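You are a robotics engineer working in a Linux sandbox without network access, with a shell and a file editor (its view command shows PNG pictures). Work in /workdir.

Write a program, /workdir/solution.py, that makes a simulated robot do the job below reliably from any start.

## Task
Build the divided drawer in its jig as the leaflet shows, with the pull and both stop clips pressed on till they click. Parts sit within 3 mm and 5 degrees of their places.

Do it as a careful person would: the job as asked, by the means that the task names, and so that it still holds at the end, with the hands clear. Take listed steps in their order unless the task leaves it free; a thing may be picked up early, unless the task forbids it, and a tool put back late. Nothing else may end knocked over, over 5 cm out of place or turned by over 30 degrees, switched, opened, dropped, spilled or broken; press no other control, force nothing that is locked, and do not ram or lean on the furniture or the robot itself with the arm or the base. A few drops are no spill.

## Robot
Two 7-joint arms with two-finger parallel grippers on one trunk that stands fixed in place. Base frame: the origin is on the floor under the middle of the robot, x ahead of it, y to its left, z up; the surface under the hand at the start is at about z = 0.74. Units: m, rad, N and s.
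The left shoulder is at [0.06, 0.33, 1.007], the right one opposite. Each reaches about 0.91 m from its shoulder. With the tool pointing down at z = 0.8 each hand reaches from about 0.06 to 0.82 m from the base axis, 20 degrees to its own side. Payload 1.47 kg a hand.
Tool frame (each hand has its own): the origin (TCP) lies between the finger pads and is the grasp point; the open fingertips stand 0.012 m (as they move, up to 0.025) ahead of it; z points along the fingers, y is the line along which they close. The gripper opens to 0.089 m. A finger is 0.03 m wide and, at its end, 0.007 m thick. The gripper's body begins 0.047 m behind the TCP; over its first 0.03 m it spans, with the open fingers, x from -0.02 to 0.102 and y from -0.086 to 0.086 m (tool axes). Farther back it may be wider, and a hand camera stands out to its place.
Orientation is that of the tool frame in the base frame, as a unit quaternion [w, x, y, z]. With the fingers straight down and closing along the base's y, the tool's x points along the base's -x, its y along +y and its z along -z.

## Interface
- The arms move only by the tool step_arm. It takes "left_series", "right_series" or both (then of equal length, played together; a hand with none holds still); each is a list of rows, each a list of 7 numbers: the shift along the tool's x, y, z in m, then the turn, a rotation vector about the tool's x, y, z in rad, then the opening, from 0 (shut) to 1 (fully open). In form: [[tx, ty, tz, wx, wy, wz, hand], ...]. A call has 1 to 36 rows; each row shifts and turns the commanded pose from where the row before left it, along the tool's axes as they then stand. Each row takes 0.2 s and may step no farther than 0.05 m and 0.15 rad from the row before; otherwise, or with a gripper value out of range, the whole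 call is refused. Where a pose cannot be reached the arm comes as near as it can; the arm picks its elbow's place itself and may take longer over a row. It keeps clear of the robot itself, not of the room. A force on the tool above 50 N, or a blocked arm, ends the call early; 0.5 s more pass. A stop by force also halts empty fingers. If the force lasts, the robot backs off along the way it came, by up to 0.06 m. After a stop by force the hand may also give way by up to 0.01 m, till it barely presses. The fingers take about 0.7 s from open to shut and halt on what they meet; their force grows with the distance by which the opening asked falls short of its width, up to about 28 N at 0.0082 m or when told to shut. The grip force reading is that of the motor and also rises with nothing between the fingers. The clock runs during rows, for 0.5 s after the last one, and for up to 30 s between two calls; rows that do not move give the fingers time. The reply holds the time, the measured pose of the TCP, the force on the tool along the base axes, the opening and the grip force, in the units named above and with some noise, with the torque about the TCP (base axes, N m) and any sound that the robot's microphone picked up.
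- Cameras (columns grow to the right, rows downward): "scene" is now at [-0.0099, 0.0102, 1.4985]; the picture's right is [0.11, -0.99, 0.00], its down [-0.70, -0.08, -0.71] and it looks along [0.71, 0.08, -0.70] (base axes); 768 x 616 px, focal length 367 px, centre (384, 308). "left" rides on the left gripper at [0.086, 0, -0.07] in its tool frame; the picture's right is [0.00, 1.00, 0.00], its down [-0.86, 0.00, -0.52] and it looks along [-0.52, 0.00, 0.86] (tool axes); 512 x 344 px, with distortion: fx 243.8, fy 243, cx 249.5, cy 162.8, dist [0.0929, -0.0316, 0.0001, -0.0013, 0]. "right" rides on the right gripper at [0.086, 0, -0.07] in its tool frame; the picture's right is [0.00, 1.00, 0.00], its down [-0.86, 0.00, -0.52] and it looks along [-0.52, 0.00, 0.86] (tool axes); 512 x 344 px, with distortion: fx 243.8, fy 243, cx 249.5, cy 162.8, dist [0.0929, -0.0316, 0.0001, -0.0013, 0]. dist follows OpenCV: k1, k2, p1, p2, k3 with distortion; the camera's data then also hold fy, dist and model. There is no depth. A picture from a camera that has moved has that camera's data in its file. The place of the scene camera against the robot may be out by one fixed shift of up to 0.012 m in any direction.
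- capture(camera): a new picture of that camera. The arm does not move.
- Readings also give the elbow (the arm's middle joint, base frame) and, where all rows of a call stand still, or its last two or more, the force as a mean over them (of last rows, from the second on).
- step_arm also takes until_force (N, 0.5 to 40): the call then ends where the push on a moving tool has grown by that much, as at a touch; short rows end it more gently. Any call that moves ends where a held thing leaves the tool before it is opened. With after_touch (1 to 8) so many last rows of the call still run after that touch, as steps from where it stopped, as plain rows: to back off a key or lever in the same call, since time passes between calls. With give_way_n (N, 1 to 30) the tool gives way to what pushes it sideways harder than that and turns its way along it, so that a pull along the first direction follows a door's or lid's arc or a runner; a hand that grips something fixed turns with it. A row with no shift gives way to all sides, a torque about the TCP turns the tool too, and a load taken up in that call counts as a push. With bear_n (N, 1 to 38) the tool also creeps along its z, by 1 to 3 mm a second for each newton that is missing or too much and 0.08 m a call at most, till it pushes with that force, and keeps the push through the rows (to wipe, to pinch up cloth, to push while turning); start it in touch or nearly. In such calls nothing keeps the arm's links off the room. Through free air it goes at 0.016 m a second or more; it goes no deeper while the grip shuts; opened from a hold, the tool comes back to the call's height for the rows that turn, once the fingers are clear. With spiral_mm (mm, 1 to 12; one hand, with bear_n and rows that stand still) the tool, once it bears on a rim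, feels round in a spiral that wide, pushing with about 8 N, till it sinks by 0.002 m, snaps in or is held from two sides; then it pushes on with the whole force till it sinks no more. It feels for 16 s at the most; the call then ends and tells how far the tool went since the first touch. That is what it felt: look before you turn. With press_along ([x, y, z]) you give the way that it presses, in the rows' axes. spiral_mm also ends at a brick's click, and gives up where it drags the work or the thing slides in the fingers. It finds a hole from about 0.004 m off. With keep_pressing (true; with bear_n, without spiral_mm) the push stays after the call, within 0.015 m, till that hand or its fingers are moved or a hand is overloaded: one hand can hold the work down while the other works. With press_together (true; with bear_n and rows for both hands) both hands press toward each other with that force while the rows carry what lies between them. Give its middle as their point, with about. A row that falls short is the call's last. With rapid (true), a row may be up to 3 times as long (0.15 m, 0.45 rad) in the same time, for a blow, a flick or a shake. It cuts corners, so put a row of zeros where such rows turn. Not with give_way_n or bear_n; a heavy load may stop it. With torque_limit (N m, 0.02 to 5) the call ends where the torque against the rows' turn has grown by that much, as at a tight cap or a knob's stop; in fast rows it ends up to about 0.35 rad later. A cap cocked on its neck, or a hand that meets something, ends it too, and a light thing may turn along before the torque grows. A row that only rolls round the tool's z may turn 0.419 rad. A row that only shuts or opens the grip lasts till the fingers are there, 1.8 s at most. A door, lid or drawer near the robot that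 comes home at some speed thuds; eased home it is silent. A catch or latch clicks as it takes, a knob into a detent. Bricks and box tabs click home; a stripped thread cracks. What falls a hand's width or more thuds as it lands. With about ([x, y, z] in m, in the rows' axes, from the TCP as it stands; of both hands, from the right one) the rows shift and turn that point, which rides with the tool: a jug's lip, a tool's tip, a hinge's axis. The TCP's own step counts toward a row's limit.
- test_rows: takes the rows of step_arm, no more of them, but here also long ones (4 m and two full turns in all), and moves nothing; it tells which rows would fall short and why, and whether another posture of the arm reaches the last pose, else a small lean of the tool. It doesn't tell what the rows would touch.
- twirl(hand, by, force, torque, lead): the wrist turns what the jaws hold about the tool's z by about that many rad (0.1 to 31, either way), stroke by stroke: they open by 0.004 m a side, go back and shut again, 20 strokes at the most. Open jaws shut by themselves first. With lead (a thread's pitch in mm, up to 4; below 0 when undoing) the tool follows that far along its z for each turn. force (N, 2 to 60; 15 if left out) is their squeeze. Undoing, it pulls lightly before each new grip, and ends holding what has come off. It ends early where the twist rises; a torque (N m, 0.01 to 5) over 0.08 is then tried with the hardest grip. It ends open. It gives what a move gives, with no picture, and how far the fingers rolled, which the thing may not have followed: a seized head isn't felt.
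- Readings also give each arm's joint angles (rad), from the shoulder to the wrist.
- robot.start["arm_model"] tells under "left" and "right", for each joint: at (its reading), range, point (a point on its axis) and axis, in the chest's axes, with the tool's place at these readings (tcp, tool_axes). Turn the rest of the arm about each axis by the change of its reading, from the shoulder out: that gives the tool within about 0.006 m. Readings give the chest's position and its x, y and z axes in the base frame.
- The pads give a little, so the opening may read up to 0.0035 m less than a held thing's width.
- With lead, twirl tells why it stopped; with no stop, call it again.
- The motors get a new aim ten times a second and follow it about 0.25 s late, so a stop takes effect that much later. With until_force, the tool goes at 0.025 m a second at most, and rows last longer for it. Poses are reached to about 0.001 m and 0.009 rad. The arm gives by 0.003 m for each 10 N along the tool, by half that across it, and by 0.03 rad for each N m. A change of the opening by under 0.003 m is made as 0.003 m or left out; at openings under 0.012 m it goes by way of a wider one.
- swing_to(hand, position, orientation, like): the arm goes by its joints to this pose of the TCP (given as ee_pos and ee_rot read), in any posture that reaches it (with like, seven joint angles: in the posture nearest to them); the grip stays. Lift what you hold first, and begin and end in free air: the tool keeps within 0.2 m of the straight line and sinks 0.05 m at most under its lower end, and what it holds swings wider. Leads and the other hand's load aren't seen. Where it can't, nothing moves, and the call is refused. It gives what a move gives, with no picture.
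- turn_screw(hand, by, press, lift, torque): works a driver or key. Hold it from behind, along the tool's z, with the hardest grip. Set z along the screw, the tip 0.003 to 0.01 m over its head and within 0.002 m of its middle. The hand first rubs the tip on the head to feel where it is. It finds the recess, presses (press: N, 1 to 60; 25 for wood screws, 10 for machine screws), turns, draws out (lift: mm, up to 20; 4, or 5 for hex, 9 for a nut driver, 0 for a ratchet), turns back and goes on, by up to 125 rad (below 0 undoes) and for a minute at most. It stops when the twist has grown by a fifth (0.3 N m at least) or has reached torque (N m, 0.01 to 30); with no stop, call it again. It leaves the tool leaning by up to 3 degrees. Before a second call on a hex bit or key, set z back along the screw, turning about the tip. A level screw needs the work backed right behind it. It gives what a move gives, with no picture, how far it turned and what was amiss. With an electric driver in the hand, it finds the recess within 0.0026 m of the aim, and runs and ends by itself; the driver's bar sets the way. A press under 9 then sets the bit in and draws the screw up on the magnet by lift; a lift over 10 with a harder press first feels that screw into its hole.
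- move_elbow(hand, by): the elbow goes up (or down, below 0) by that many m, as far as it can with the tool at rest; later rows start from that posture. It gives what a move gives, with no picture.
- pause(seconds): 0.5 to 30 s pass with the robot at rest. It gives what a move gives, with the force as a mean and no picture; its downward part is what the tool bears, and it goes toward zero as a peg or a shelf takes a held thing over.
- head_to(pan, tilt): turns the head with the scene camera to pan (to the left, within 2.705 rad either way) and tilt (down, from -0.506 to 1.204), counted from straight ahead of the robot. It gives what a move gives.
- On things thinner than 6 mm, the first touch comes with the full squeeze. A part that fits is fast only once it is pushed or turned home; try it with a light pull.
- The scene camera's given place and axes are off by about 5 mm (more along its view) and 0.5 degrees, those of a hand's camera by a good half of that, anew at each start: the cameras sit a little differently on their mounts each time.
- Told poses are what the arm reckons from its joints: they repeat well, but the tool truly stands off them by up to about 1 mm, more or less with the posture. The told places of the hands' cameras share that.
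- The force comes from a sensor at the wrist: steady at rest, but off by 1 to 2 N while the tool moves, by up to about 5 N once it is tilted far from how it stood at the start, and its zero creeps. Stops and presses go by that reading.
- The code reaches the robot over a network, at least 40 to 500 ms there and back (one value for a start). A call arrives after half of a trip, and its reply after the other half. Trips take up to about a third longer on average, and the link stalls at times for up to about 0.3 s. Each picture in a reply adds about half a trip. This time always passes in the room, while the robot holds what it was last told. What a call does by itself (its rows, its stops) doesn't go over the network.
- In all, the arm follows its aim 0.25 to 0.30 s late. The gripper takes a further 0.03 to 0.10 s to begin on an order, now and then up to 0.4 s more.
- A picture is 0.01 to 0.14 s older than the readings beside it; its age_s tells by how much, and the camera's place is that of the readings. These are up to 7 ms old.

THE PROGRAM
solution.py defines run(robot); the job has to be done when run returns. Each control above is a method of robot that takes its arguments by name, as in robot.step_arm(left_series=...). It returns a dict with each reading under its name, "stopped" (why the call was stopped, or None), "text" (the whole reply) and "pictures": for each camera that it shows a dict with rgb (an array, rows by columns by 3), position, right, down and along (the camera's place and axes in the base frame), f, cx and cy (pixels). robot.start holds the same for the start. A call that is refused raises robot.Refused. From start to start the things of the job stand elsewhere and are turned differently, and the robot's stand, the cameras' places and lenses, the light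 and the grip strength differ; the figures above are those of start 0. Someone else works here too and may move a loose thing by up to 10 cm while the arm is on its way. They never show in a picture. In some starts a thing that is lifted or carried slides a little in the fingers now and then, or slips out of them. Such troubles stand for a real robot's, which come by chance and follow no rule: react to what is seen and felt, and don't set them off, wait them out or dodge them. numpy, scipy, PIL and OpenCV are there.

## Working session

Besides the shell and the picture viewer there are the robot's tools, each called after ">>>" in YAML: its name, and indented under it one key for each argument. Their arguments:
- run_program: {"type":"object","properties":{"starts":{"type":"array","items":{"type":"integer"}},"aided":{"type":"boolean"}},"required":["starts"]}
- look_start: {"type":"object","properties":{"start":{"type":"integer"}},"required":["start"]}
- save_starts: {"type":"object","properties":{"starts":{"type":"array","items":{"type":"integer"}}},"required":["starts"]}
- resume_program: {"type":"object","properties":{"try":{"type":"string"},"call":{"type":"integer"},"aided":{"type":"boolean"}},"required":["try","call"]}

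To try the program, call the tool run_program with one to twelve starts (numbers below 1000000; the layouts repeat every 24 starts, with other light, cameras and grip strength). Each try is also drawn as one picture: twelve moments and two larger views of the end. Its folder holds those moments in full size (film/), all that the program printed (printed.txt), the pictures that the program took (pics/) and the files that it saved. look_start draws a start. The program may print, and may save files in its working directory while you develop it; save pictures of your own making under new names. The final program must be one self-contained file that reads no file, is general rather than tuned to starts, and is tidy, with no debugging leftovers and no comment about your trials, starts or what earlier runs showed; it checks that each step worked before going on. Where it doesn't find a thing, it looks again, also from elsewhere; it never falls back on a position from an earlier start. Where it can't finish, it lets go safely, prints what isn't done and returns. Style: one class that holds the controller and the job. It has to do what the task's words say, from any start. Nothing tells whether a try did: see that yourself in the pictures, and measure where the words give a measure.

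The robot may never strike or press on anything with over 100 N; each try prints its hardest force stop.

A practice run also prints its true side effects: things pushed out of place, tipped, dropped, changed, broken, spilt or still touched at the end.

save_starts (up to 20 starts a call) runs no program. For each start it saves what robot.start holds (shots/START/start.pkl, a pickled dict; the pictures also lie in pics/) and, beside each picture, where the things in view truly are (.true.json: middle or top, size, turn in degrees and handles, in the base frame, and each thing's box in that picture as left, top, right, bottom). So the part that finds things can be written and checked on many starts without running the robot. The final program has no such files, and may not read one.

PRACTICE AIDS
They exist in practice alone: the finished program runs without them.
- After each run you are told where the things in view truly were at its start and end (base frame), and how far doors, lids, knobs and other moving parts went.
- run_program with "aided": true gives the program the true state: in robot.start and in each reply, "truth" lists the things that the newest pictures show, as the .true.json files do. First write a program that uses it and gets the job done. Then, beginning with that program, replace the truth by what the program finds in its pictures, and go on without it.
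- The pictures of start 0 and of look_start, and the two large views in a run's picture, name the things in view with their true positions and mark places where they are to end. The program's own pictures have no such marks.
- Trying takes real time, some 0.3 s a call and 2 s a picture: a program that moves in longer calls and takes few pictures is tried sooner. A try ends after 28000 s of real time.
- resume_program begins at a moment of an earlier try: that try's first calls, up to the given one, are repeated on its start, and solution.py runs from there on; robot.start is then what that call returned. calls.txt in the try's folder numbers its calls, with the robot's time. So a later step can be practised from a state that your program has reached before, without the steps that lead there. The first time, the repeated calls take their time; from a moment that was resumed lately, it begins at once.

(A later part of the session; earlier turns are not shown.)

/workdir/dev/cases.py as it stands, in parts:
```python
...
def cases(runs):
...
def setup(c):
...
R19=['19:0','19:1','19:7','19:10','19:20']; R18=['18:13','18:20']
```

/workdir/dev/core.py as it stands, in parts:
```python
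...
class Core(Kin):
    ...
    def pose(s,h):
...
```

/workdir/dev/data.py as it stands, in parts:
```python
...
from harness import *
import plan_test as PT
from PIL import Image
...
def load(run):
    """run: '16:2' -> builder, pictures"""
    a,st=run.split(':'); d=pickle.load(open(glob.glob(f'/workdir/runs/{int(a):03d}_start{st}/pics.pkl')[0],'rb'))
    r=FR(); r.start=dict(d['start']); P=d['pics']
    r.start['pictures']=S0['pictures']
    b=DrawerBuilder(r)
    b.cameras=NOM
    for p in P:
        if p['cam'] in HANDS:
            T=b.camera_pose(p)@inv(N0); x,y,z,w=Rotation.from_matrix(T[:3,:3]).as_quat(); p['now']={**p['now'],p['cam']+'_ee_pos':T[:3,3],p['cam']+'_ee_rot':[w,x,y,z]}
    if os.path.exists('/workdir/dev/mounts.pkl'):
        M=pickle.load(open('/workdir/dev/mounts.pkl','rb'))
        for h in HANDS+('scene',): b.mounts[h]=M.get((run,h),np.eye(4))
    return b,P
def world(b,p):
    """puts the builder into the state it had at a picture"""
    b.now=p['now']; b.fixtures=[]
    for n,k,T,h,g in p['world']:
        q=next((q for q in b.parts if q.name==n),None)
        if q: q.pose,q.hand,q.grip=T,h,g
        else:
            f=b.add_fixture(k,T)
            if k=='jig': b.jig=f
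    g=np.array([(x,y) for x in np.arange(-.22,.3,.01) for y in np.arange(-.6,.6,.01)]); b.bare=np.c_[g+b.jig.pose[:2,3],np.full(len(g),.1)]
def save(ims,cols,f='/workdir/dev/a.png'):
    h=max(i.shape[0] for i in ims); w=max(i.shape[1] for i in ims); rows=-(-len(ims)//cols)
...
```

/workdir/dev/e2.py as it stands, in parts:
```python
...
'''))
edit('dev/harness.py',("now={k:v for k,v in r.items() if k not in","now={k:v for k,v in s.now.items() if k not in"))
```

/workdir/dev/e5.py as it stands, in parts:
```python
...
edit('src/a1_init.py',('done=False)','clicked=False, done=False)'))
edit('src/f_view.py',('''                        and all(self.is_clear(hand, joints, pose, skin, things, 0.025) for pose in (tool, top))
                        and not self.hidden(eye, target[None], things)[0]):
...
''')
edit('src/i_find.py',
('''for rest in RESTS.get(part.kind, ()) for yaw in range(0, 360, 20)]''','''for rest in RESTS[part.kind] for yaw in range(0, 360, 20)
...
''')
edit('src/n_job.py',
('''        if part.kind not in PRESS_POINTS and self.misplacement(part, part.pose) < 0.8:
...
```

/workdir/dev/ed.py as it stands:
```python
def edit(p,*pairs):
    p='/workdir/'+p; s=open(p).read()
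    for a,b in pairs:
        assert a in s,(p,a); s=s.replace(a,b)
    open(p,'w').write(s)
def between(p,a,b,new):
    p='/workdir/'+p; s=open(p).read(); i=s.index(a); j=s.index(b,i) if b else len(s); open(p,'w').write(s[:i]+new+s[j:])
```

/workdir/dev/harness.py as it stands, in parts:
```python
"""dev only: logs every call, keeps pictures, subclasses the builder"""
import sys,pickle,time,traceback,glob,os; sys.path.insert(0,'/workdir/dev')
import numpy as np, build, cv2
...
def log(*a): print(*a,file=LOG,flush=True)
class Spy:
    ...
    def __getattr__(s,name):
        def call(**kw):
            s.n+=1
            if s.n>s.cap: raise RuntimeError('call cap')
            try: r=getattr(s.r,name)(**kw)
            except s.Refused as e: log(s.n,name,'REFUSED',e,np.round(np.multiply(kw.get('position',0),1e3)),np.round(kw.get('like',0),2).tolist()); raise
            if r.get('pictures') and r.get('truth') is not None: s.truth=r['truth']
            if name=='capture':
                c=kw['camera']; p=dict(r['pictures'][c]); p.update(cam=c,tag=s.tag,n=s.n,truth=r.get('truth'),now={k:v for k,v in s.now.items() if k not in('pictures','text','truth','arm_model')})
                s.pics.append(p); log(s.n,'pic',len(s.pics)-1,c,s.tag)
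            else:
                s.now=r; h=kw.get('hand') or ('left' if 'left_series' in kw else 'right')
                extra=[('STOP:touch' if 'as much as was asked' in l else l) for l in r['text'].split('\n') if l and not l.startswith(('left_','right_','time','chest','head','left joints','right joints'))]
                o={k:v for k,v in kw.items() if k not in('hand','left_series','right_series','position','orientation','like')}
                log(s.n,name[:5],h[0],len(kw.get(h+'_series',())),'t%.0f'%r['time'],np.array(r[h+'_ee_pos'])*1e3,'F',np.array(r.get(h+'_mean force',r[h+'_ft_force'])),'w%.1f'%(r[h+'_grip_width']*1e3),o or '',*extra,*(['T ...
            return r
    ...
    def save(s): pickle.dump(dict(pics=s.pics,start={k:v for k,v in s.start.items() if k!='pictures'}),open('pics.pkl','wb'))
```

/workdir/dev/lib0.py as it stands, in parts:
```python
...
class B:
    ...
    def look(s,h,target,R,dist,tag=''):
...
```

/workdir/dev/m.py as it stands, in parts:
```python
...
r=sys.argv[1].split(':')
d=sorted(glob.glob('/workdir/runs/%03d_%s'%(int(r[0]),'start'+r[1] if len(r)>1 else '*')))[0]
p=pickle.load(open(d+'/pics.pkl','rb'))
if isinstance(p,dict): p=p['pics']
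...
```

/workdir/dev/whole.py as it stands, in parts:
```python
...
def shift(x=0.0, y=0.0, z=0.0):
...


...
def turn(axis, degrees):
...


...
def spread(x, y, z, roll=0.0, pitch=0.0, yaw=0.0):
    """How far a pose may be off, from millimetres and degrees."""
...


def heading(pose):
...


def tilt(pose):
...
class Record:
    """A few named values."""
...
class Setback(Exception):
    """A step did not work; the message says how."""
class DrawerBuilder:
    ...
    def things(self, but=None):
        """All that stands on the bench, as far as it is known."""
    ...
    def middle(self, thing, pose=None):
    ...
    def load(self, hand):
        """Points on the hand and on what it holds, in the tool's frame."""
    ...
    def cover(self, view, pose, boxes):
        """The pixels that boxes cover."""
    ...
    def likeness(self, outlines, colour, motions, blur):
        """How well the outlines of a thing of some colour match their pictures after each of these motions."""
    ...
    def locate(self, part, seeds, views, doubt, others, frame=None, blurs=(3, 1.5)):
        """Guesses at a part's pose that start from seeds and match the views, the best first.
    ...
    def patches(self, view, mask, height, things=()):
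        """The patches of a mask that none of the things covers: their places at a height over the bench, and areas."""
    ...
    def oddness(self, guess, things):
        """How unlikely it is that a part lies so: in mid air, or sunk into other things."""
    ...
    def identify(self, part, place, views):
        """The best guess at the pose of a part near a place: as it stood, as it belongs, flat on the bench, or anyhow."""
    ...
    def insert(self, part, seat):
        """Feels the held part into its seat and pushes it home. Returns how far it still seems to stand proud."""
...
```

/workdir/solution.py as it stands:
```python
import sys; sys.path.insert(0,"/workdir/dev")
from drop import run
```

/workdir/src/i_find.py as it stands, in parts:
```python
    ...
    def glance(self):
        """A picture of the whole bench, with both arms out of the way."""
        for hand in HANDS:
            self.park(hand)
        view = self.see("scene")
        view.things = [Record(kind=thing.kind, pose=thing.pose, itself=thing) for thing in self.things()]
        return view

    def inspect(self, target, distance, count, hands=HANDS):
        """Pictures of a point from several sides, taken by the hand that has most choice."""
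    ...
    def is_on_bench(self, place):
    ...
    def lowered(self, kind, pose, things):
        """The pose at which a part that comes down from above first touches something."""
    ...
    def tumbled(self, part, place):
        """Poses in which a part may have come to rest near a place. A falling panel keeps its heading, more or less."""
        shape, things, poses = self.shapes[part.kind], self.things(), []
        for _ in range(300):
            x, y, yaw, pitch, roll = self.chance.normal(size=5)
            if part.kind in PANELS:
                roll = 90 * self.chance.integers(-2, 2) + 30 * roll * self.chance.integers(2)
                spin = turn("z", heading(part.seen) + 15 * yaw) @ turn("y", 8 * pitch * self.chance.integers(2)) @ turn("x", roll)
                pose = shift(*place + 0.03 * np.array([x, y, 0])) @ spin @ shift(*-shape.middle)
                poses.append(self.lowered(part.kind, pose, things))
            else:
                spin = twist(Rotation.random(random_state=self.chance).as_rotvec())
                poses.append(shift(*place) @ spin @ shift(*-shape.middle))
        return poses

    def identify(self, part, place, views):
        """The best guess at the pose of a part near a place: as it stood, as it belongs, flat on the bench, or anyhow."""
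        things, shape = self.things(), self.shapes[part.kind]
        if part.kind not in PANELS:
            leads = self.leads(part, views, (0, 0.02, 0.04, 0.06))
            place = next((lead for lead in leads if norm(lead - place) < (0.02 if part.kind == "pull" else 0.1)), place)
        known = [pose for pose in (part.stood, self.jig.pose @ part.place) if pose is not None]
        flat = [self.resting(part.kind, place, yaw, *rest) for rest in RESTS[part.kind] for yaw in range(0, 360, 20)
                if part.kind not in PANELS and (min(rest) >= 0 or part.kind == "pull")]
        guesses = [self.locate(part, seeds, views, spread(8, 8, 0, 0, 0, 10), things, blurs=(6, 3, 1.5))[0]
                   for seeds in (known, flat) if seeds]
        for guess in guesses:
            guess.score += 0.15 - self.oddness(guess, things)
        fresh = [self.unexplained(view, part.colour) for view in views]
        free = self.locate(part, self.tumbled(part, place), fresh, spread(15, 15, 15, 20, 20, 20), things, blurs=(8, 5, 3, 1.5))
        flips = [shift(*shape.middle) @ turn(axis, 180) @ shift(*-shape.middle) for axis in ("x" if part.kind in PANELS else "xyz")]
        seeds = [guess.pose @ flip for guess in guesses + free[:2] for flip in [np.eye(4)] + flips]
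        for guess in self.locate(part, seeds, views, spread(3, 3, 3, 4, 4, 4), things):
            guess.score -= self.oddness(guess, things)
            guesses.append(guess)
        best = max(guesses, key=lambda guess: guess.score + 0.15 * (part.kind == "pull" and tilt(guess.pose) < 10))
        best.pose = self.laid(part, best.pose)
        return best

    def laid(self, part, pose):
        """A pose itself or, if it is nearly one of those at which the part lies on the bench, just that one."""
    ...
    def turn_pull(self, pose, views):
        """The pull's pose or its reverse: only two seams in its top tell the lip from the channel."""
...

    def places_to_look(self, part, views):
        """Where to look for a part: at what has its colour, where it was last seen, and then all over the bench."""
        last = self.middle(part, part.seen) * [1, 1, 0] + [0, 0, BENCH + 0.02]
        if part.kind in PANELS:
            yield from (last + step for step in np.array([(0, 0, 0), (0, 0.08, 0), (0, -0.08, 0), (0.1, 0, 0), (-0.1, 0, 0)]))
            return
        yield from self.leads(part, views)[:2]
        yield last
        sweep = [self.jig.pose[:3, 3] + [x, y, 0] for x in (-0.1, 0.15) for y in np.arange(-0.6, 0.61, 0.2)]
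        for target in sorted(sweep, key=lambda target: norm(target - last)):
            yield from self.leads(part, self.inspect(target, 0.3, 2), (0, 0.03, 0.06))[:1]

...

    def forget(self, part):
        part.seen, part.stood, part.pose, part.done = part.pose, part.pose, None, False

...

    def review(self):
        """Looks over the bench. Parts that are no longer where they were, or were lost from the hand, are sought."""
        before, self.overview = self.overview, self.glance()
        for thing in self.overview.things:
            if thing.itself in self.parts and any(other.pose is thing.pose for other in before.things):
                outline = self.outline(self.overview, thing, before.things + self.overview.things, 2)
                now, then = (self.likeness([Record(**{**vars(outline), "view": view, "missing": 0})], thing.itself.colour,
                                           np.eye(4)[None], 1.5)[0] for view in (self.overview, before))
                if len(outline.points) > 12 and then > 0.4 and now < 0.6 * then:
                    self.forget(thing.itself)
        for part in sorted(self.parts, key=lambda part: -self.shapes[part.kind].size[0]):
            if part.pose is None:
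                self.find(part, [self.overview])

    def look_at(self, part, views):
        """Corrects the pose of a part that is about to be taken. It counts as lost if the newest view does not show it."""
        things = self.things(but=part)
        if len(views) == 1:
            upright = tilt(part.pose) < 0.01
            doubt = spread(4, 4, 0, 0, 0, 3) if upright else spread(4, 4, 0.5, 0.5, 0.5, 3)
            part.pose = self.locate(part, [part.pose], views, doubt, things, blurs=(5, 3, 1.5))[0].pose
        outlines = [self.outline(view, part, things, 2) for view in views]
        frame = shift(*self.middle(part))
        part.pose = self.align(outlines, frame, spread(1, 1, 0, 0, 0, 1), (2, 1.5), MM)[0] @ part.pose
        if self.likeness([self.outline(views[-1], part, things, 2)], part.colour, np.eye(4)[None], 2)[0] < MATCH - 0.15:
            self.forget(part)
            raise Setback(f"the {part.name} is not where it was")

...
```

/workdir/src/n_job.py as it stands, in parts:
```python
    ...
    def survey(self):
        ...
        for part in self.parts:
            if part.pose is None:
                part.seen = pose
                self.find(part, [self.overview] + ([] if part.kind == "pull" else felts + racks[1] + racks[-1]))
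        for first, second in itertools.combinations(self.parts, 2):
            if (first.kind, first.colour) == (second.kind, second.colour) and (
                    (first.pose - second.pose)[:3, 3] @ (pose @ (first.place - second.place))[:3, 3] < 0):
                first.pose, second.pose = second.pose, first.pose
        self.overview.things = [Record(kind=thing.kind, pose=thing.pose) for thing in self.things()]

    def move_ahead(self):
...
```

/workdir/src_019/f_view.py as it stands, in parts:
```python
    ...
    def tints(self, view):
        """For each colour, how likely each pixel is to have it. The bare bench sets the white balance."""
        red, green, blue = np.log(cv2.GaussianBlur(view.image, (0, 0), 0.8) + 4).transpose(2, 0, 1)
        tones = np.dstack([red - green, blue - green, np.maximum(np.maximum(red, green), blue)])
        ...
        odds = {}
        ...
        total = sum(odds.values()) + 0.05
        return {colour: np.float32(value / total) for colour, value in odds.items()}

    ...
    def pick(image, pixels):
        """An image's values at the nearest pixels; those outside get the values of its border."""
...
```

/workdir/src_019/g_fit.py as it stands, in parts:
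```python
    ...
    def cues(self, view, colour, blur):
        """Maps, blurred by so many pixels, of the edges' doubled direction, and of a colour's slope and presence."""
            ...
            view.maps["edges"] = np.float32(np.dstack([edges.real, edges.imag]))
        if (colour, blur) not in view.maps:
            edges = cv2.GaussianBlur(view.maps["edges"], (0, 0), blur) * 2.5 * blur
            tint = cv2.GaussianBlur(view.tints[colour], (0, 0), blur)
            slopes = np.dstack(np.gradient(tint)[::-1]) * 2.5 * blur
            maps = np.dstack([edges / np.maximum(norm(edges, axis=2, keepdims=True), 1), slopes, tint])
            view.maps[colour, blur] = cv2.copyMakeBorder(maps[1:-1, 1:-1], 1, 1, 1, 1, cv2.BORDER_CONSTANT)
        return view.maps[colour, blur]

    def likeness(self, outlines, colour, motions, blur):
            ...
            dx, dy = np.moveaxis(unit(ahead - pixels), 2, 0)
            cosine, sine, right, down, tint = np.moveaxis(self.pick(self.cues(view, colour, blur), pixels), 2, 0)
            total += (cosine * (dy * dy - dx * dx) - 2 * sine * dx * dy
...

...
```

View /workdir/dev/a.png

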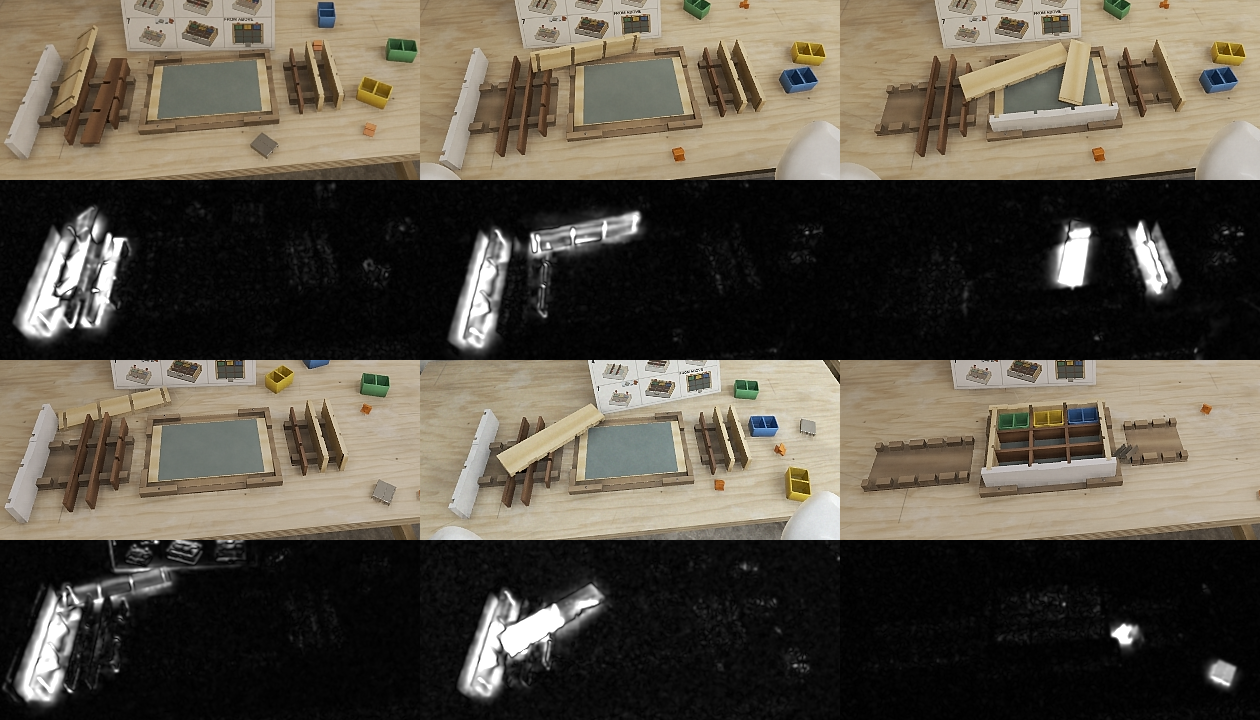

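```bash
cd /workdir; cat > dev/t26.py <<'E'
from cases import *
want={('19:1',41),('19:20',89),('19:20',38),('19:0',38),('19:7',44),('19:7',175),('19:1',64)}
for c in cases(R19):
    if (c.run,c.pics[0]) not in want: continue
    b,part,views=setup(c); tc=c.est+c.err/1e3
    for rep in range(3):
        part.seen=turn('z',c.tyaw+180*(part.kind in('back','side'))+b.chance.normal()*8); part.stood=None
        t0=time.process_time(); g=b.identify(part,tc*[1,1,0]+[*b.chance.normal(size=2)*.015,.76],views)
        print(c.run,c.pics[0],c.name,'s%.2f'%g.score,'err',np.round((tc-b.middle(part,g.pose))*1e3),'yaw %.0f/%.0f tilt %.0f/%.0f'%(heading(g.pose),c.tyaw,tilt(g.pose),c.ttilt),'odd %.2f'%b.oddness(g,b.things()),'%.0fs'%(time.process_time()-t0),flush=True)
E
python3 dev/t26.py
```

```text
19:0 38 back s1.51 err [1. 2. 1.] yaw -177/3 tilt 122/122 odd 0.01 18s
19:0 38 back s1.51 err [1. 2. 1.] yaw -177/3 tilt 122/122 odd 0.01 17s
19:0 38 back s1.50 err [1. 2. 1.] yaw -177/3 tilt 122/122 odd 0.01 18s
19:1 41 back s1.27 err [-1.  0.  0.] yaw 105/-75 tilt 10/10 odd 0.00 18s
19:1 41 back s1.27 err [-1.  0.  0.] yaw 105/-75 tilt 10/10 odd 0.00 16s
19:1 41 back s1.27 err [-1.  0.  0.] yaw 105/-75 tilt 10/10 odd 0.00 17s
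19:1 64 left side s1.05 err [-0.  1.  2.] yaw 163/-17 tilt 102/102 odd 0.00 13s
19:1 64 left side s1.04 err [-0.  1.  2.] yaw 163/-17 tilt 102/102 odd 0.00 13s
19:1 64 left side s1.06 err [0. 1. 2.] yaw 163/-17 tilt 102/102 odd 0.00 13s
19:7 44 left short divider s0.64 err [-57. -77. -35.] yaw 22/0 tilt 127/8 odd 0.16 8s
19:7 44 left short divider s0.68 err [-46. -77. -59.] yaw 23/0 tilt 129/8 odd 0.03 7s
19:7 44 left short divider s0.67 err [-41. -79. -49.] yaw 18/0 tilt 128/8 odd 0.00 8s
19:7 175 left short divider s0.50 err [   0. -137.  -12.] yaw 37/0 tilt 101/0 odd 0.18 7s
19:7 175 left short divider s0.87 err [ 71. -83.  -5.] yaw 42/0 tilt 104/0 odd 0.20 7s
19:7 175 left short divider s0.55 err [   8. -115.    1.] yaw 35/0 tilt 0/0 odd 0.04 7s
19:20 38 back s1.71 err [-1.  0. -0.] yaw 105/-75 tilt 90/90 odd 0.00 16s
19:20 38 back s1.71 err [-1.  0. -0.] yaw 105/-75 tilt 90/90 odd 0.00 13s
19:20 38 back s1.71 err [-1.  0. -0.] yaw 105/-75 tilt 90/90 odd 0.00 16s
19:20 89 left side s1.34 err [-1. -1.  1.] yaw 120/-60 tilt 0/0 odd 0.00 14s
19:20 89 left side s0.89 err [-5. -3. 12.] yaw 120/-60 tilt 1/0 odd 0.31 15s
19:20 89 left side s1.36 err [-1. -0.  0.] yaw 120/-60 tilt 0/0 odd 0.00 13s
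```

```bash
cd /workdir; cat > /tmp/e3.py <<'E'
import sys; sys.path.insert(0,'/workdir/dev')
from ed import *
edit('src/i_find.py',
('''        for _ in range(300):
            x, y, yaw, pitch, roll = self.chance.normal(size=5)
''','''        for _ in range(700 if part.kind in PANELS else 300):
            x, y, yaw, pitch, roll = self.chance.normal(size=5)
'''),
('''                spin = turn("z", heading(part.seen) + 15 * yaw) @ turn("y", 8 * pitch * self.chance.integers(2)) @ turn("x", roll)
''','''                yaw = heading(part.seen) + self.chance.choice([15 * yaw, *self.chance.uniform(-90, 90, 2)])
                spin = turn("z", yaw) @ turn("y", 8 * pitch * self.chance.integers(2)) @ turn("x", roll)
'''),
('''        flips = [shift(*shape.middle) @ turn(axis, 180) @ shift(*-shape.middle) for axis in ("x" if part.kind in PANELS else "xyz")]
        seeds = [guess.pose @ flip for guess in guesses + free[:2] for flip in [np.eye(4)] + flips]
        for guess in self.locate(part, seeds, views, spread(3, 3, 3, 4, 4, 4), things):
            guess.score -= self.oddness(guess, things)
            guesses.append(guess)
        best = max(guesses, key=lambda guess: guess.score + 0.15 * (part.kind == "pull" and tilt(guess.pose) < 10))
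        best.pose = self.laid(part, best.pose)
        return best
''','''        flips = [np.eye(4)] + [shift(*shape.middle) @ turn(axis, 180) @ shift(*-shape.middle) for axis in "xyz"]
        for rough in guesses + free[:3]:
            seeds = [rough.pose @ flip for flip in flips] + [self.lowered(part.kind, rough.pose, things)]
            for guess in self.locate(part, seeds, views, spread(3, 3, 3, 4, 4, 4), things):
                guess.score -= self.oddness(guess, things)
                guesses.append(guess)

        def likelihood(guess):
            if part.kind in PANELS:
                return guess.score + 0.03 * guess.pose[:3, 0] @ part.seen[:3, 0]
            return guess.score + 0.15 * (part.kind == "pull" and tilt(guess.pose) < 10)

        best = max(guesses, key=likelihood)
        best.pose = self.laid(part, best.pose)
        if part.kind == "pull" and tilt(best.pose) < 45:
            best.pose = self.turn_pull(best.pose, views)
        return best
'''))
between('src/i_find.py','    def places_to_look(','    def forget(','''    def changes(self, part, view):
        """Places near where a part was last seen at which the head sees something new, the likeliest first."""
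        before, shape = self.overview, self.shapes[part.kind]
        changed = norm(cv2.GaussianBlur(view.tones - before.tones, (0, 0), 1) * [2, 2, 1], axis=2) > 0.1
        for these, those in ((before.things, self.things()), (self.things(), before.things)):
            for thing in (thing for thing in these if all(thing.pose is not other.pose for other in those)):
                changed &= cv2.dilate(self.cover(view, thing.pose, self.shapes[thing.kind].cells), np.ones((11, 11))) == 0
        usual = 0.5 * (np.prod(shape.size) / shape.size).sum()
        merits = [(min(patch.area / usual, 1) - norm((patch.place - self.middle(part, part.seen))[:2]) / 0.5, patch.place)
                  for patch in self.patches(view, changed, 0.025) if 0.3 < patch.area / usual < 12 and self.is_on_bench(patch.place)]
        return [place for merit, place in sorted(merits, key=lambda pair: -pair[0]) if merit > 0]

    def places_to_look(self, part, views):
        """Where to look for a part: at what is new or has its colour, where it was last seen, and all over the bench."""
        last = self.middle(part, part.seen) * [1, 1, 0] + [0, 0, BENCH + 0.02]
        news = self.changes(part, views[0])[:2]
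        if part.kind in PANELS:
            yield from news + [last + step for step in np.array([(0, 0, 0), (0, 0.08, 0), (0, -0.08, 0), (0.1, 0, 0), (-0.1, 0, 0)])]
            return
        leads = self.leads(part, views)[:2]
        yield from (news + leads if part.kind == "pull" else leads + news) + [last]
        sweep = [self.jig.pose[:3, 3] + [x, y, 0] for x in (-0.1, 0.15) for y in np.arange(-0.6, 0.61, 0.2)]
        for target in sorted(sweep, key=lambda target: norm(target - last)):
            yield from self.leads(part, self.inspect(target, 0.3, 2), (0, 0.03, 0.06))[:1]

    def examine(self, part, place):
        views = self.inspect(place, 0.28 if part.kind in PANELS else 0.2, 3)
        return self.identify(part, place, views) if views else Record(score=0)

    def find(self, part, views):
        """Searches for a part till close pictures show how it lies. A doubtful find gets a second look."""
        tried = []
        for place in self.places_to_look(part, views):
            if all(norm((place - other)[:2]) > 0.03 for other in tried):
                tried.append(place)
                guess = self.examine(part, place)
                if MATCH < guess.score < MATCH + 0.45:
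                    guess = max(guess, self.examine(part, self.middle(guess)), key=lambda guess: guess.score)
                if guess.score > MATCH + 0.15:
                    part.pose, part.shaken = guess.pose, False
                    return
        raise Setback(f"the {part.name} is nowhere to be seen")

''')
between('src/i_find.py','    def review(','    def look_at(','''    def has_moved(self, part, view):
        """Whether a part that the head saw well last time is no longer seen so at the same place."""
        before = self.overview
        if all(thing.pose is not part.pose for thing in before.things):
            return False
        outline = self.outline(view, part, before.things + self.things(), 2)
        now, then = (self.likeness([Record(**{**vars(outline), "view": picture, "missing": 0})], part.colour,
                                   np.eye(4)[None], 1.5)[0] for picture in (view, before))
        return len(outline.points) > 12 and then > 0.4 and now < 0.6 * then

    def review(self):
        """Looks over the bench. Parts that were lost from the hand, or are no longer where they were, are sought."""
        view = self.glance()
        for part in sorted(self.parts, key=lambda part: (part.pose is not None, -self.shapes[part.kind].size[0])):
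            if part.pose is None:
                self.find(part, [view])
            elif self.has_moved(part, view):
                done = part.done
                self.forget(part)
                try:
                    self.find(part, [view])
                except Setback:
                    part.pose, part.done, part.shaken = part.seen, done, True
        self.overview = self.noted(view)

''')
edit('src/i_find.py',
('''        view = self.see("scene")
        view.things = [Record(kind=thing.kind, pose=thing.pose, itself=thing) for thing in self.things()]
        return view
''','''        return self.noted(self.see("scene"))

    def noted(self, view):
        """A view together with where all things are now known to be."""
        view.things = [Record(kind=thing.kind, pose=thing.pose) for thing in self.things()]
        return view
'''))
edit('src/n_job.py',
("        self.overview.things = [Record(kind=thing.kind, pose=thing.pose) for thing in self.things()]\n","        self.noted(self.overview)\n"))
edit('dev/t26.py',("b.chance.normal()*8","(0,50,-75)[rep]"),(",('19:7',44),('19:7',175)",",('19:7',41),('19:7',131),('19:10',105)"),("*.015","*.02"))
E
python3 /tmp/e3.py; python3 dev/t26.py
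```

```text
19:0 38 back s1.51 err [1. 2. 1.] yaw -177/3 tilt 122/122 odd 0.01 40s
19:0 38 back s1.51 err [1. 2. 1.] yaw -177/3 tilt 122/122 odd 0.01 39s
19:0 38 back s1.50 err [1. 2. 1.] yaw -177/3 tilt 122/122 odd 0.01 39s
19:1 41 back s1.28 err [-1.  0.  1.] yaw 105/-75 tilt 10/10 odd 0.00 41s
19:1 41 back s1.27 err [-1.  0.  0.] yaw 105/-75 tilt 10/10 odd 0.00 39s
19:1 41 back s1.28 err [-1.  0.  1.] yaw 105/-75 tilt 10/10 odd 0.00 38s
19:1 64 left side s1.08 err [0. 1. 2.] yaw 163/-17 tilt 102/102 odd 0.00 30s
19:1 64 left side s1.08 err [0. 2. 2.] yaw 163/-17 tilt 102/102 odd 0.00 29s
19:1 64 left side s1.08 err [0. 1. 2.] yaw -17/-17 tilt 78/102 odd 0.00 31s
19:7 41 back s0.98 err [-0.  0.  0.] yaw 131/-49 tilt 96/97 odd 0.00 39s
19:7 41 back s0.97 err [-0.  0. -0.] yaw 131/-49 tilt 96/97 odd 0.00 40s
19:7 41 back s0.98 err [-0.  0.  0.] yaw 131/-49 tilt 96/97 odd 0.00 40s
19:7 131 right side s1.38 err [-1.  1. -0.] yaw -91/88 tilt 21/21 odd 0.00 35s
19:7 131 right side s1.38 err [-1.  1. -0.] yaw -91/88 tilt 21/21 odd 0.00 34s
19:7 131 right side s1.38 err [-1.  1. -0.] yaw -91/88 tilt 21/21 odd 0.00 34s
19:10 105 left short divider s1.17 err [1. 1. 0.] yaw 2/2 tilt 21/21 odd 0.00 18s
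Still running in the background as job /tmp/bash_jobs.1000/b1a01b9808e1 (pid 11366).
```

```bash
cd /workdir; sleep 100; cat /tmp/bash_jobs.1000/b1a01b9808e1/stdout | tail -8; ls -ld --time-style=full-iso runs/01[5-9]* | awk '{print $6,substr($7,1,8),$9}' | tr '\n' ';'; ls -la runs/019_start5 runs/019_start11 | head -20; wc -l runs/019_start5/log.txt runs/019_start1[12]/log.txt; cat runs/019_start5/printed.txt | tail -3; free -g | head -2; df -h /workdir | tail -1
```

```text
19:7 131 right side s1.38 err [-1.  1. -0.] yaw -91/88 tilt 21/21 odd 0.00 35s
19:7 131 right side s1.38 err [-1.  1. -0.] yaw -91/88 tilt 21/21 odd 0.00 34s
19:7 131 right side s1.38 err [-1.  1. -0.] yaw -91/88 tilt 21/21 odd 0.00 34s
19:10 105 left short divider s1.17 err [1. 1. 0.] yaw 2/2 tilt 21/21 odd 0.00 18s
19:10 105 left short divider s1.17 err [1. 1. 0.] yaw 2/2 tilt 21/21 odd 0.00 19s
19:10 105 left short divider s1.17 err [1. 1. 0.] yaw 2/2 tilt 21/21 odd 0.00 18s
19:20 38 back s1.71 err [-1.  0. -0.] yaw 105/-75 tilt 90/90 odd 0.00 39s
19:20 38 back s1.71 err [-1.  0. -0.] yaw 105/-75 tilt 90/90 odd 0.00 38s
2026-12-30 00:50:06 runs/015_start13;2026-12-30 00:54:41 runs/015_start18;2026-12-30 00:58:08 runs/015_start3;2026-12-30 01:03:18 runs/015_start9;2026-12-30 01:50:31 runs/016_start11;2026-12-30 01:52:28 runs/016_start13;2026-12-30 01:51:47 runs/016_start19;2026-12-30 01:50:57 runs/016_start2;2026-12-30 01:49:30 runs/016_start20;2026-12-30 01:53:03 runs/016_start21;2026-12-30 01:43:23 runs/016_start4;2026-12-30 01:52:45 runs/016_start8;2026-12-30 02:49:36 runs/017_start13;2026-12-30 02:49:34 runs/017_start20;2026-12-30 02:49:34 runs/017_start9;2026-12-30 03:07:05 runs/018_start13;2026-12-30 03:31:31 runs/018_start20;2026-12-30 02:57:42 runs/018_start9;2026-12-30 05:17:46 runs/019_start0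;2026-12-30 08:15:31 runs/019_start1;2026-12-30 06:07:29 runs/019_start10;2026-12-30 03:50:31 runs/019_start11;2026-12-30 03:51:02 runs/019_start12;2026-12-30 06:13:35 runs/019_start20;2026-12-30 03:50:33 runs/019_start5;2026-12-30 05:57:11 runs/019_start7;runs/019_start11:
total 28
drwxr-xr-x  4 agent agent 4096 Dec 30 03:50 .
drwxr-xr-x 44 agent agent 4096 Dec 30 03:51 ..
drwxr-xr-x  2 agent agent 4096 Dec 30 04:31 .link
-rw-r--r--  1 agent agent 4435 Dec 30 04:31 log.txt
drwxr-xr-x  2 agent agent 4096 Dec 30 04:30 pics
-rw-r--r--  1 agent agent    0 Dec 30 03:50 printed.txt
-rw-r--r--  1 agent agent   67 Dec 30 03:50 solution.py

runs/019_start5:
total 24
drwxr-xr-x  4 agent agent 4096 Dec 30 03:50 .
drwxr-xr-x 44 agent agent 4096 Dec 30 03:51 ..
drwxr-xr-x  2 agent agent 4096 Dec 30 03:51 .link
-rw-r--r--  1 agent agent 2906 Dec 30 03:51 log.txt
drwxr-xr-x  2 agent agent 4096 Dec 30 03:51 pics
-rw-r--r--  1 agent agent    0 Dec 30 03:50 printed.txt
-rw-r--r--  1 agent agent   67 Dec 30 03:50 solution.py
   52 runs/019_start5/log.txt
   74 runs/019_start11/log.txt
   52 runs/019_start12/log.txt
  178 total
               total        used        free      shared  buff/cache   available
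Mem:               3           0           2           0           0           2
/dev/vda        252G  5.0G   77G   7% /
```

```bash
cd /workdir; ls runs/019_start10/pics | head -8; ls runs/019_start10/pics | wc -l; python3 - <<'E'
import pickle,numpy as np,glob
from PIL import Image
d=pickle.load(open('/workdir/runs/019_start10/pics.pkl','rb'))['pics']
print(len(d),[(p['n'],p['cam']) for p in d[:5]],d[0].keys())
f=sorted(glob.glob('/workdir/runs/019_start10/pics/*.png')); print(len(f))
for g in f[:8]:
    a=np.array(Image.open(g)); print(g[-16:],[i for i,p in enumerate(d[:8]) if p['rgb'].shape==a.shape and (p['rgb']==a).all()])
E
tail -2 runs/019_start11/log.txt | cut -c1-150; tail -1 runs/019_start5/log.txt | cut -c1-150; cat dev/mont.py | head -20
```

```text
000_left.json
000_left.png
000_right.json
000_right.png
000_scene.json
000_scene.png
005_scene.json
005_scene.png
1396
695 [(4, 'scene'), (9, 'left'), (12, 'left'), (14, 'left'), (16, 'left')] dict_keys(['position', 'right', 'down', 'along', 'f', 'cx', 'cy', 'age_s', 'rgb', 'cam', 'tag', 'n', 'truth', 'now', 'world', 'mounts'])
698
ics/000_left.png []
cs/000_right.png []
cs/000_scene.png []
cs/005_scene.png [0]
ics/011_left.png [1]
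ics/015_left.png [2]
ics/017_left.png [3]
ics/019_left.png [4]
68 step_ r 2 t243 [ 620.1 -509.8  864.5] F [-0.1 -0.1 -0.1] w88.9 
69 pic 20 right inspect < find:yellow bin < survey:yellow bin
49 pic 14 right inspect < survey < build
import sys,pickle,numpy as np
from PIL import Image,ImageDraw
def mont(ims,cols,out,scale=1,labels=None):
    w,h=ims[0].size; w=int(w*scale);h=int(h*scale)
    W=Image.new('RGB',(w*cols,h*((len(ims)+cols-1)//cols)))
    for i,im in enumerate(ims):
        im=im.resize((w,h),Image.LANCZOS)
        if labels: ImageDraw.Draw(im).text((3,3),str(labels[i]),fill=(255,0,255))
        W.paste(im,(w*(i%cols),h*(i//cols)))
    W.save(out)
```

```bash
cd /workdir; cat > /tmp/e4.py <<'E'
import sys; sys.path.insert(0,'/workdir/dev')
from ed import *
edit('dev/harness.py',
("p=dict(r['pictures'][c]); p.update(","p=dict(r['pictures'][c]); del p['rgb']; p.update("),
("s.pics.append(p); log(s.n,'pic',len(s.pics)-1,c,s.tag)","s.pics.append(p); log(s.n,'pic',len(s.pics)-1,c,s.tag,'rss%d'%(resource.getrusage(0).ru_maxrss/1e3),time.strftime('%H:%M:%S'))\n                if len(s.pics)%20==0: s.save()"),
("import sys,pickle,time,","import resource,sys,pickle,time,"))
open('/workdir/dev/pl.py','w').write('''import pickle,glob,numpy as np
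from PIL import Image
class Pic(dict):
    def __missing__(s,k):
        if k!='rgb': raise KeyError(k)
        return np.array(Image.open(s['file']).convert('RGB'))
def pics(d):
    D=pickle.load(open(d+'/pics.pkl','rb')); F=sorted((f for f in glob.glob(d+'/pics/*.png') if '/000_' not in f),key=lambda f:int(f.split('/')[-1].split('_')[0]))
    D['pics']=[Pic({k:v for k,v in p.items() if k!='rgb'},file=f) for p,f in zip(D['pics'],F)]
    return D
''')
edit('dev/data.py',("d=pickle.load(open(glob.glob(f'/workdir/runs/{int(a):03d}_start{st}/pics.pkl')[0],'rb'))","d=pl.pics(f'/workdir/runs/{int(a):03d}_start{st}')"),("import plan_test as PT","import plan_test as PT, pl"),
("q.pose,q.hand,q.grip=T,h,g","q.pose,q.hand,q.grip=T,h,g; q.seen,q.stood,q.done=p.get('extra',{}).get(n,(None,None,False))"),
("            if k=='jig': b.jig=f\n","            if k=='jig': b.jig=f\n            if k=='bench': b.bench=f\n"))
edit('dev/m.py',("p=pickle.load(open(d+'/pics.pkl','rb'))","import pl; p=pl.pics(d)"))
edit('src/f_view.py',("np.float32(value / total)","np.float16(value / total)"))
edit('src/g_fit.py',
('''        if (colour, blur) not in view.maps:
''','''        if (colour, blur) not in view.maps:
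            for key in list(view.maps)[1:-3]:
                del view.maps[key]
'''),
("tint = cv2.GaussianBlur(view.tints[colour], (0, 0), blur)","tint = cv2.GaussianBlur(np.float32(view.tints[colour]), (0, 0), blur)"),
("view.maps[colour, blur] = cv2.copyMakeBorder(maps[1:-1, 1:-1], 1, 1, 1, 1, cv2.BORDER_CONSTANT)","view.maps[colour, blur] = np.pad(np.float16(maps[1:-1, 1:-1]), ((1, 1), (1, 1), (0, 0)))"),
("np.moveaxis(self.pick(self.cues(view, colour, blur), pixels), 2, 0)","np.moveaxis(np.float32(self.pick(self.cues(view, colour, blur), pixels)), 2, 0)"))
E
python3 /tmp/e4.py; cat /tmp/bash_jobs.1000/b1a01b9808e1/stdout | tail -4; cat > dev/t27.py <<'E'
from cases import *
import resource
c=[c for c in cases(['19:20']) if c.pics[0] in(89,24)]
for c in c:
    b,part,views=setup(c); tc=c.est+c.err/1e3; part.seen=turn('z',c.tyaw+180); part.stood=None
    t0=time.process_time(); g=b.identify(part,tc*[1,1,0]+[0,0,.76],views)
    print(c.name,'s%.2f'%g.score,np.round((tc-b.middle(part,g.pose))*1e3),'%.0fs'%(time.process_time()-t0),resource.getrusage(0).ru_maxrss/1e3)
E
python3 dev/t27.py; python3 -c "
import resource,numpy,cv2,scipy.spatial,scipy.ndimage,scipy.optimize; print(resource.getrusage(0).ru_maxrss/1e3, cv2.getNumThreads())"; env | grep -i thread
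```

```text
19:20 38 back s1.71 err [-1.  0. -0.] yaw 105/-75 tilt 90/90 odd 0.00 38s
19:20 38 back s1.71 err [-1.  0. -0.] yaw 105/-75 tilt 90/90 odd 0.00 34s
19:20 89 left side s1.35 err [-1. -1.  1.] yaw 120/-60 tilt 0/0 odd 0.00 28s
19:20 89 left side s1.35 err [-1. -1.  1.] yaw 120/-60 tilt 0/0 odd 0.00 33s
pull s1.55 [-0. -1.  0.] 9s 345.82
left side s1.35 [-1. -1.  1.] 30s 345.82
92.288 2
```

```bash
cd /workdir; sed -i 's/from drop import run/from watch import run/' solution.py; cat solution.py
```

```text
import sys; sys.path.insert(0,"/workdir/dev")
from watch import run
```

>>> run_program:
  starts: [38,39,40,41,46,47]
  aided: true

```text
start 38: the program ran to its end; ended at 2030 s after 980 calls; force stops 0; side effects: none; picture: runs/020_start38/film.png
truly, at the start (base frame, m): drawer front middle [0.45, 0.445, 0.778], turned 0.0 degrees; drawer back middle [0.45, 0.395, 0.778], turned 0.0 degrees; drawer side middle [0.46, -0.238, 0.774], turned 0.0 degrees; short divider middle [0.455, 0.252, 0.765], turned 0.0 degrees; long divider middle [0.45, 0.345, 0.765], turned 0.0 degrees; drawer side middle [0.46, -0.285, 0.774], turned 0.0 degrees; short divider middle [0.455, -0.192, 0.765], turned 0.0 degrees; long divider middle [0.45, 0.298, 0.765], turned 0.0 degrees; drawer bin middle [0.623, -0.181, 0.762], turned 106.0 degrees; drawer bin middle [0.669, -0.323, 0.762], turned -68.0 degrees; drawer bin middle [0.536, -0.468, 0.762], turned -35.0 degrees; stop clip middle [0.311, -0.206, 0.75], turned 160.0 degrees; stop clip middle [0.391, -0.41, 0.75], turned -85.0 degrees; edge pull middle [0.273, -0.373, 0.747], turned -129.0 degrees; drawer bottom middle [0.46, 0.03, 0.747], turned -90.0 degrees; drawer leaflet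 middle [0.721, 0.09, 0.873], turned -91.0 degrees
truly, at the end (base frame, m): drawer front middle [0.363, 0.03, 0.781], turned -90.0 degrees; drawer back middle [0.557, 0.03, 0.781], turned -90.0 degrees; drawer side middle [0.461, 0.164, 0.784], turned 0.0 degrees; short divider middle [0.461, 0.075, 0.775], turned 0.0 degrees; long divider middle [0.492, 0.031, 0.775], turned -90.0 degrees; drawer side middle [0.461, -0.103, 0.784], turned 180.0 degrees; short divider middle [0.461, -0.013, 0.775], turned 0.0 degrees; long divider middle [0.43, 0.031, 0.775], turned -90.0 degrees; drawer bin middle [0.524, 0.12, 0.776], turned 90.0 degrees; drawer bin middle [0.523, 0.031, 0.776], turned -90.0 degrees; drawer bin middle [0.524, -0.057, 0.776], turned 90.0 degrees; stop clip middle [0.557, 0.12, 0.815], turned -90.0 degrees; stop clip middle [0.557, -0.06, 0.815], turned -90.0 degrees; edge pull middle [0.354, 0.03, 0.808], turned -90.0 degrees
built

start 39: the program ran to its end; ended at 2108 s after 1005 calls; force stops 0; side effects: none; picture: runs/020_start39/film.png
truly, at the start (base frame, m): drawer front middle [0.7, 0.495, 0.778], turned 0.0 degrees; drawer back middle [0.7, 0.445, 0.778], turned 0.0 degrees; drawer side middle [0.71, -0.188, 0.774], turned 0.0 degrees; short divider middle [0.705, 0.302, 0.765], turned 0.0 degrees; long divider middle [0.7, 0.395, 0.765], turned 0.0 degrees; drawer side middle [0.71, -0.235, 0.774], turned 0.0 degrees; short divider middle [0.705, -0.142, 0.765], turned 0.0 degrees; long divider middle [0.701, 0.348, 0.765], turned 0.0 degrees; drawer bin middle [0.632, -0.4, 0.762], turned -86.0 degrees; drawer bin middle [0.842, -0.297, 0.762], turned 179.0 degrees; drawer bin middle [0.751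, -0.465, 0.762], turned 120.0 degrees; stop clip middle [0.54, 0.016, 0.75], turned -110.0 degrees; stop clip middle [0.51, -0.101, 0.75], turned -157.0 degrees; edge pull middle [0.866, -0.399, 0.747], turned 23.0 degrees
truly, at the end (base frame, m): drawer front middle [0.613, 0.08, 0.781], turned -90.0 degrees; drawer back middle [0.807, 0.08, 0.781], turned -90.0 degrees; drawer side middle [0.71, 0.214, 0.784], turned 0.0 degrees; short divider middle [0.711, 0.124, 0.775], turned 0.0 degrees; long divider middle [0.679, 0.08, 0.775], turned -90.0 degrees; drawer side middle [0.71, -0.054, 0.784], turned 180.0 degrees; short divider middle [0.711, 0.036, 0.775], turned 0.0 degrees; long divider middle [0.741, 0.079, 0.775], turned -90.0 degrees; drawer bin middle [0.773, 0.167, 0.776], turned -90.0 degrees; drawer bin middle [0.773, 0.079, 0.776], turned -90.0 degrees; drawer bin middle [0.773, -0.007, 0.776], turned 90.0 degrees; stop clip middle [0.807, 0.17, 0.815], turned 90.0 degrees; stop clip middle [0.807, -0.01, 0.815], turned 90.0 degrees; edge pull middle [0.603, 0.08, 0.808], turned -90.0 degrees
built

start 40: the program ran to its end; ended at 1487 s after 798 calls; force stops 0; side effects: none; picture: runs/020_start40/film.png
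truly, at the start (base frame, m): drawer front middle [0.65, 0.495, 0.778], turned 0.0 degrees; drawer back middle [0.65, 0.445, 0.778], turned 0.0 degrees; drawer side middle [0.66, -0.188, 0.774], turned 0.0 degrees; short divider middle [0.655, 0.302, 0.765], turned 0.0 degrees; long divider middle [0.643, 0.395, 0.765], turned 1.0 degrees; drawer side middle [0.66, -0.235, 0.774], turned 0.0 degrees; short divider middle [0.655, -0.142, 0.765], turned 0.0 degrees; long divider middle [0.65, 0.348, 0.765], turned 0.0 degrees; drawer bin middle [0.889, -0.293, 0.762], turned 85.0 degrees; drawer bin middle [0.79, -0.435, 0.762], turned 98.0 degrees; drawer bin middle [0.814, -0.227, 0.762], turned -82.0 degrees; stop clip middle [0.477, -0.033, 0.75], turned 160.0 degrees; stop clip middle [0.544, -0.419, 0.75], turned 121.0 degrees; edge pull middle [0.559, -0.353, 0.747], turned 75.0 degrees; drawer bottom middle [0.66, 0.08, 0.747], turned -90.0 degrees; drawer leaflet middle [0.948, 0.062, 0.873], turned -94.0 degrees
truly, at the end (base frame, m): drawer front middle [0.563, 0.08, 0.781], turned -90.0 degrees; drawer back middle [0.757, 0.08, 0.781], turned -90.0 degrees; drawer side middle [0.66, 0.214, 0.784], turned 0.0 degrees; short divider middle [0.66, 0.124, 0.775], turned 0.0 degrees; long divider middle [0.629, 0.081, 0.775], turned -90.0 degrees; drawer side middle [0.66, -0.054, 0.784], turned -180.0 degrees; short divider middle [0.66, 0.036, 0.775], turned 0.0 degrees; long divider middle [0.691, 0.08, 0.775], turned -90.0 degrees; drawer bin middle [0.723, 0.169, 0.776], turned 90.0 degrees; drawer bin middle [0.723, 0.08, 0.776], turned 90.0 degrees; drawer bin middle [0.723, -0.007, 0.776], turned -90.0 degrees; stop clip middle [0.757, 0.17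, 0.815], turned 90.0 degrees; stop clip middle [0.757, -0.01, 0.815], turned -90.0 degrees; edge pull middle [0.553, 0.08, 0.808], turned -90.0 degrees
built

start 41: the program ran to its end; ended at 2160 s after 1135 calls; force stops 0; side effects: none; picture: runs/020_start41/film.png
truly, at the start (base frame, m): drawer front middle [0.65, 0.295, 0.778], turned 0.0 degrees; drawer back middle [0.65, 0.245, 0.778], turned 0.0 degrees; drawer side middle [0.66, -0.388, 0.774], turned 0.0 degrees; short divider middle [0.655, 0.102, 0.765], turned 0.0 degrees; long divider middle [0.65, 0.195, 0.765], turned 0.0 degrees; drawer side middle [0.66, -0.435, 0.774], turned 0.0 degrees; short divider middle [0.655, -0.342, 0.765], turned 0.0 degrees; long divider middle [0.65, 0.148, 0.765], turned 0.0 degrees; drawer bin middle [0.838, -0.35, 0.762], turned -68.0 degrees; drawer bin middle [0.702, -0.551, 0.762], turned 138.0 degrees; drawer bin middle [0.847, -0.491, 0.762], turned -57.0 degrees; stop clip middle [0.485, -0.322, 0.75], turned 32.0 degrees; stop clip middle [0.517, -0.256, 0.75], turned -170.0 degrees; edge pull middle [0.575, -0.492, 0.747], turned -13.0 degrees; drawer bottom middle [0.66, -0.12, 0.747], turned -90.0 degrees
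truly, at the end (base frame, m): drawer front middle [0.563, -0.12, 0.781], turned -90.0 degrees; drawer back middle [0.757, -0.12, 0.781], turned -90.0 degrees; drawer side middle [0.66, 0.014, 0.784], turned 0.0 degrees; short divider middle [0.66, -0.075, 0.775], turned 0.0 degrees; long divider middle [0.629, -0.119, 0.775], turned -90.0 degrees; drawer side middle [0.66, -0.254, 0.784], turned 180.0 degrees; short divider middle [0.66, -0.163, 0.775], turned 0.0 degrees; long divider middle [0.691, -0.119, 0.775], turned -90.0 degrees; drawer bin middle [0.723, -0.031, 0.776], turned -90.0 degrees; drawer bin middle [0.723, -0.118, 0.776], turned 90.0 degrees; drawer bin middle [0.723, -0.205, 0.776], turned -90.0 degrees; stop clip middle [0.757, -0.21, 0.815], turned 90.0 degrees; stop clip middle [0.757, -0.03, 0.815], turned 90.0 degrees; edge pull middle [0.553, -0.12, 0.808], turned -90.0 degrees
built

start 46: the program ran to its end; ended at 1830 s after 960 calls; force stops 0; side effects: none; picture: runs/020_start46/film.png
truly, at the start (base frame, m): drawer front middle [0.45, 0.445, 0.778], turned 0.0 degrees; drawer back middle [0.45, 0.395, 0.778], turned 0.0 degrees; drawer side middle [0.46, -0.238, 0.774], turned 0.0 degrees; short divider middle [0.455, 0.252, 0.765], turned 0.0 degrees; long divider middle [0.45, 0.345, 0.765], turned 0.0 degrees; drawer side middle [0.46, -0.285, 0.774], turned 0.0 degrees; short divider middle [0.455, -0.192, 0.765], turned 0.0 degrees; long divider middle [0.45, 0.298, 0.765], turned 0.0 degrees; drawer bin middle [0.643, -0.299, 0.762], turned -59.0 degrees; drawer bin middle [0.651, -0.507, 0.762], turned -71.0 degrees; drawer bin middle [0.454, -0.394, 0.762], turned -12.0 degrees; stop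 clip middle [0.267, 0.064, 0.75], turned -45.0 degrees; stop clip middle [0.418, -0.505, 0.75], turned 124.0 degrees; edge pull middle [0.302, -0.415, 0.747], turned -51.0 degrees; drawer bottom middle [0.46, 0.03, 0.747], turned -90.0 degrees; drawer leaflet middle [0.8, 0.096, 0.873], turned -90.0 degrees
truly, at the end (base frame, m): drawer front middle [0.363, 0.03, 0.781], turned -90.0 degrees; drawer back middle [0.557, 0.03, 0.781], turned -90.0 degrees; drawer side middle [0.46, 0.164, 0.784], turned 0.0 degrees; short divider middle [0.46, 0.074, 0.775], turned 0.0 degrees; long divider middle [0.429, 0.029, 0.775], turned -90.0 degrees; drawer side middle [0.46, -0.104, 0.784], turned 180.0 degrees; short divider middle [0.46, -0.014, 0.775], turned 0.0 degrees; long divider middle [0.491, 0.03, 0.775], turned -90.0 degrees; drawer bin middle [0.523, 0.118, 0.776], turned -90.0 degrees; drawer bin middle [0.522, 0.029, 0.776], turned -90.0 degrees; drawer bin middle [0.521, -0.058, 0.776], turned 90.0 degrees; stop clip middle [0.557, 0.12, 0.815], turned 90.0 degrees; stop clip middle [0.557, -0.06, 0.815], turned -90.0 degrees; edge pull middle [0.353, 0.03, 0.808], turned -90.0 degrees
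built

start 47: the program ran to its end; ended at 2434 s after 772 calls; force stops 2, the hardest at 54 N; side effects: none; picture: runs/020_start47/film.png
truly, at the start (base frame, m): drawer front middle [0.6, 0.345, 0.778], turned 0.0 degrees; drawer back middle [0.6, 0.295, 0.778], turned 0.0 degrees; drawer side middle [0.61, -0.338, 0.774], turned 0.0 degrees; short divider middle [0.605, 0.152, 0.765], turned 0.0 degrees; long divider middle [0.6, 0.245, 0.765], turned 0.0 degrees; drawer side middle [0.61, -0.385, 0.774], turned 0.0 degrees; short divider middle [0.605, -0.292, 0.765], turned 0.0 degrees; long divider middle [0.6, 0.198, 0.765], turned 0.0 degrees; drawer bin middle [0.788, -0.437, 0.762], turned -65.0 degrees; drawer bin middle [0.426, -0.256, 0.762], turned 15.0 degrees; drawer bin middle [0.76, -0.558, 0.762], turned -7.0 degrees; stop clip middle [0.422, -0.11, 0.75], turned -41.0 degrees; stop clip middle [0.52, -0.441, 0.75], turned 18.0 degrees; edge pull middle [0.537, -0.565, 0.747], turned -32.0 degrees; drawer bottom middle [0.61, -0.07, 0.747], turned -90.0 degrees
truly, at the end (base frame, m): drawer front middle [0.513, -0.07, 0.781], turned -90.0 degrees; drawer back middle [0.707, -0.07, 0.781], turned -90.0 degrees; drawer side middle [0.61, -0.338, 0.774], turned 0.0 degrees; short divider middle [0.605, 0.152, 0.765], turned 0.0 degrees; long divider middle [0.6, 0.245, 0.765], turned 0.0 degrees; drawer side middle [0.61, -0.385, 0.774], turned 0.0 degrees; short divider middle [0.605, -0.292, 0.765], turned 0.0 degrees; long divider middle [0.6, 0.198, 0.765], turned 0.0 degrees; drawer bin middle [0.788, -0.437, 0.762], turned -65.0 degrees; drawer bin middle [0.426, -0.256, 0.762], turned 15.0 degrees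; drawer bin middle [0.76, -0.558, 0.762], turned -7.0 degrees; stop clip middle [0.422, -0.11, 0.75], turned -41.0 degrees; stop clip middle [0.52, -0.441, 0.75], turned 18.0 degrees; edge pull middle [0.537, -0.565, 0.747], turned -32.0 degrees
gave up the left side is nowhere to be seen
```

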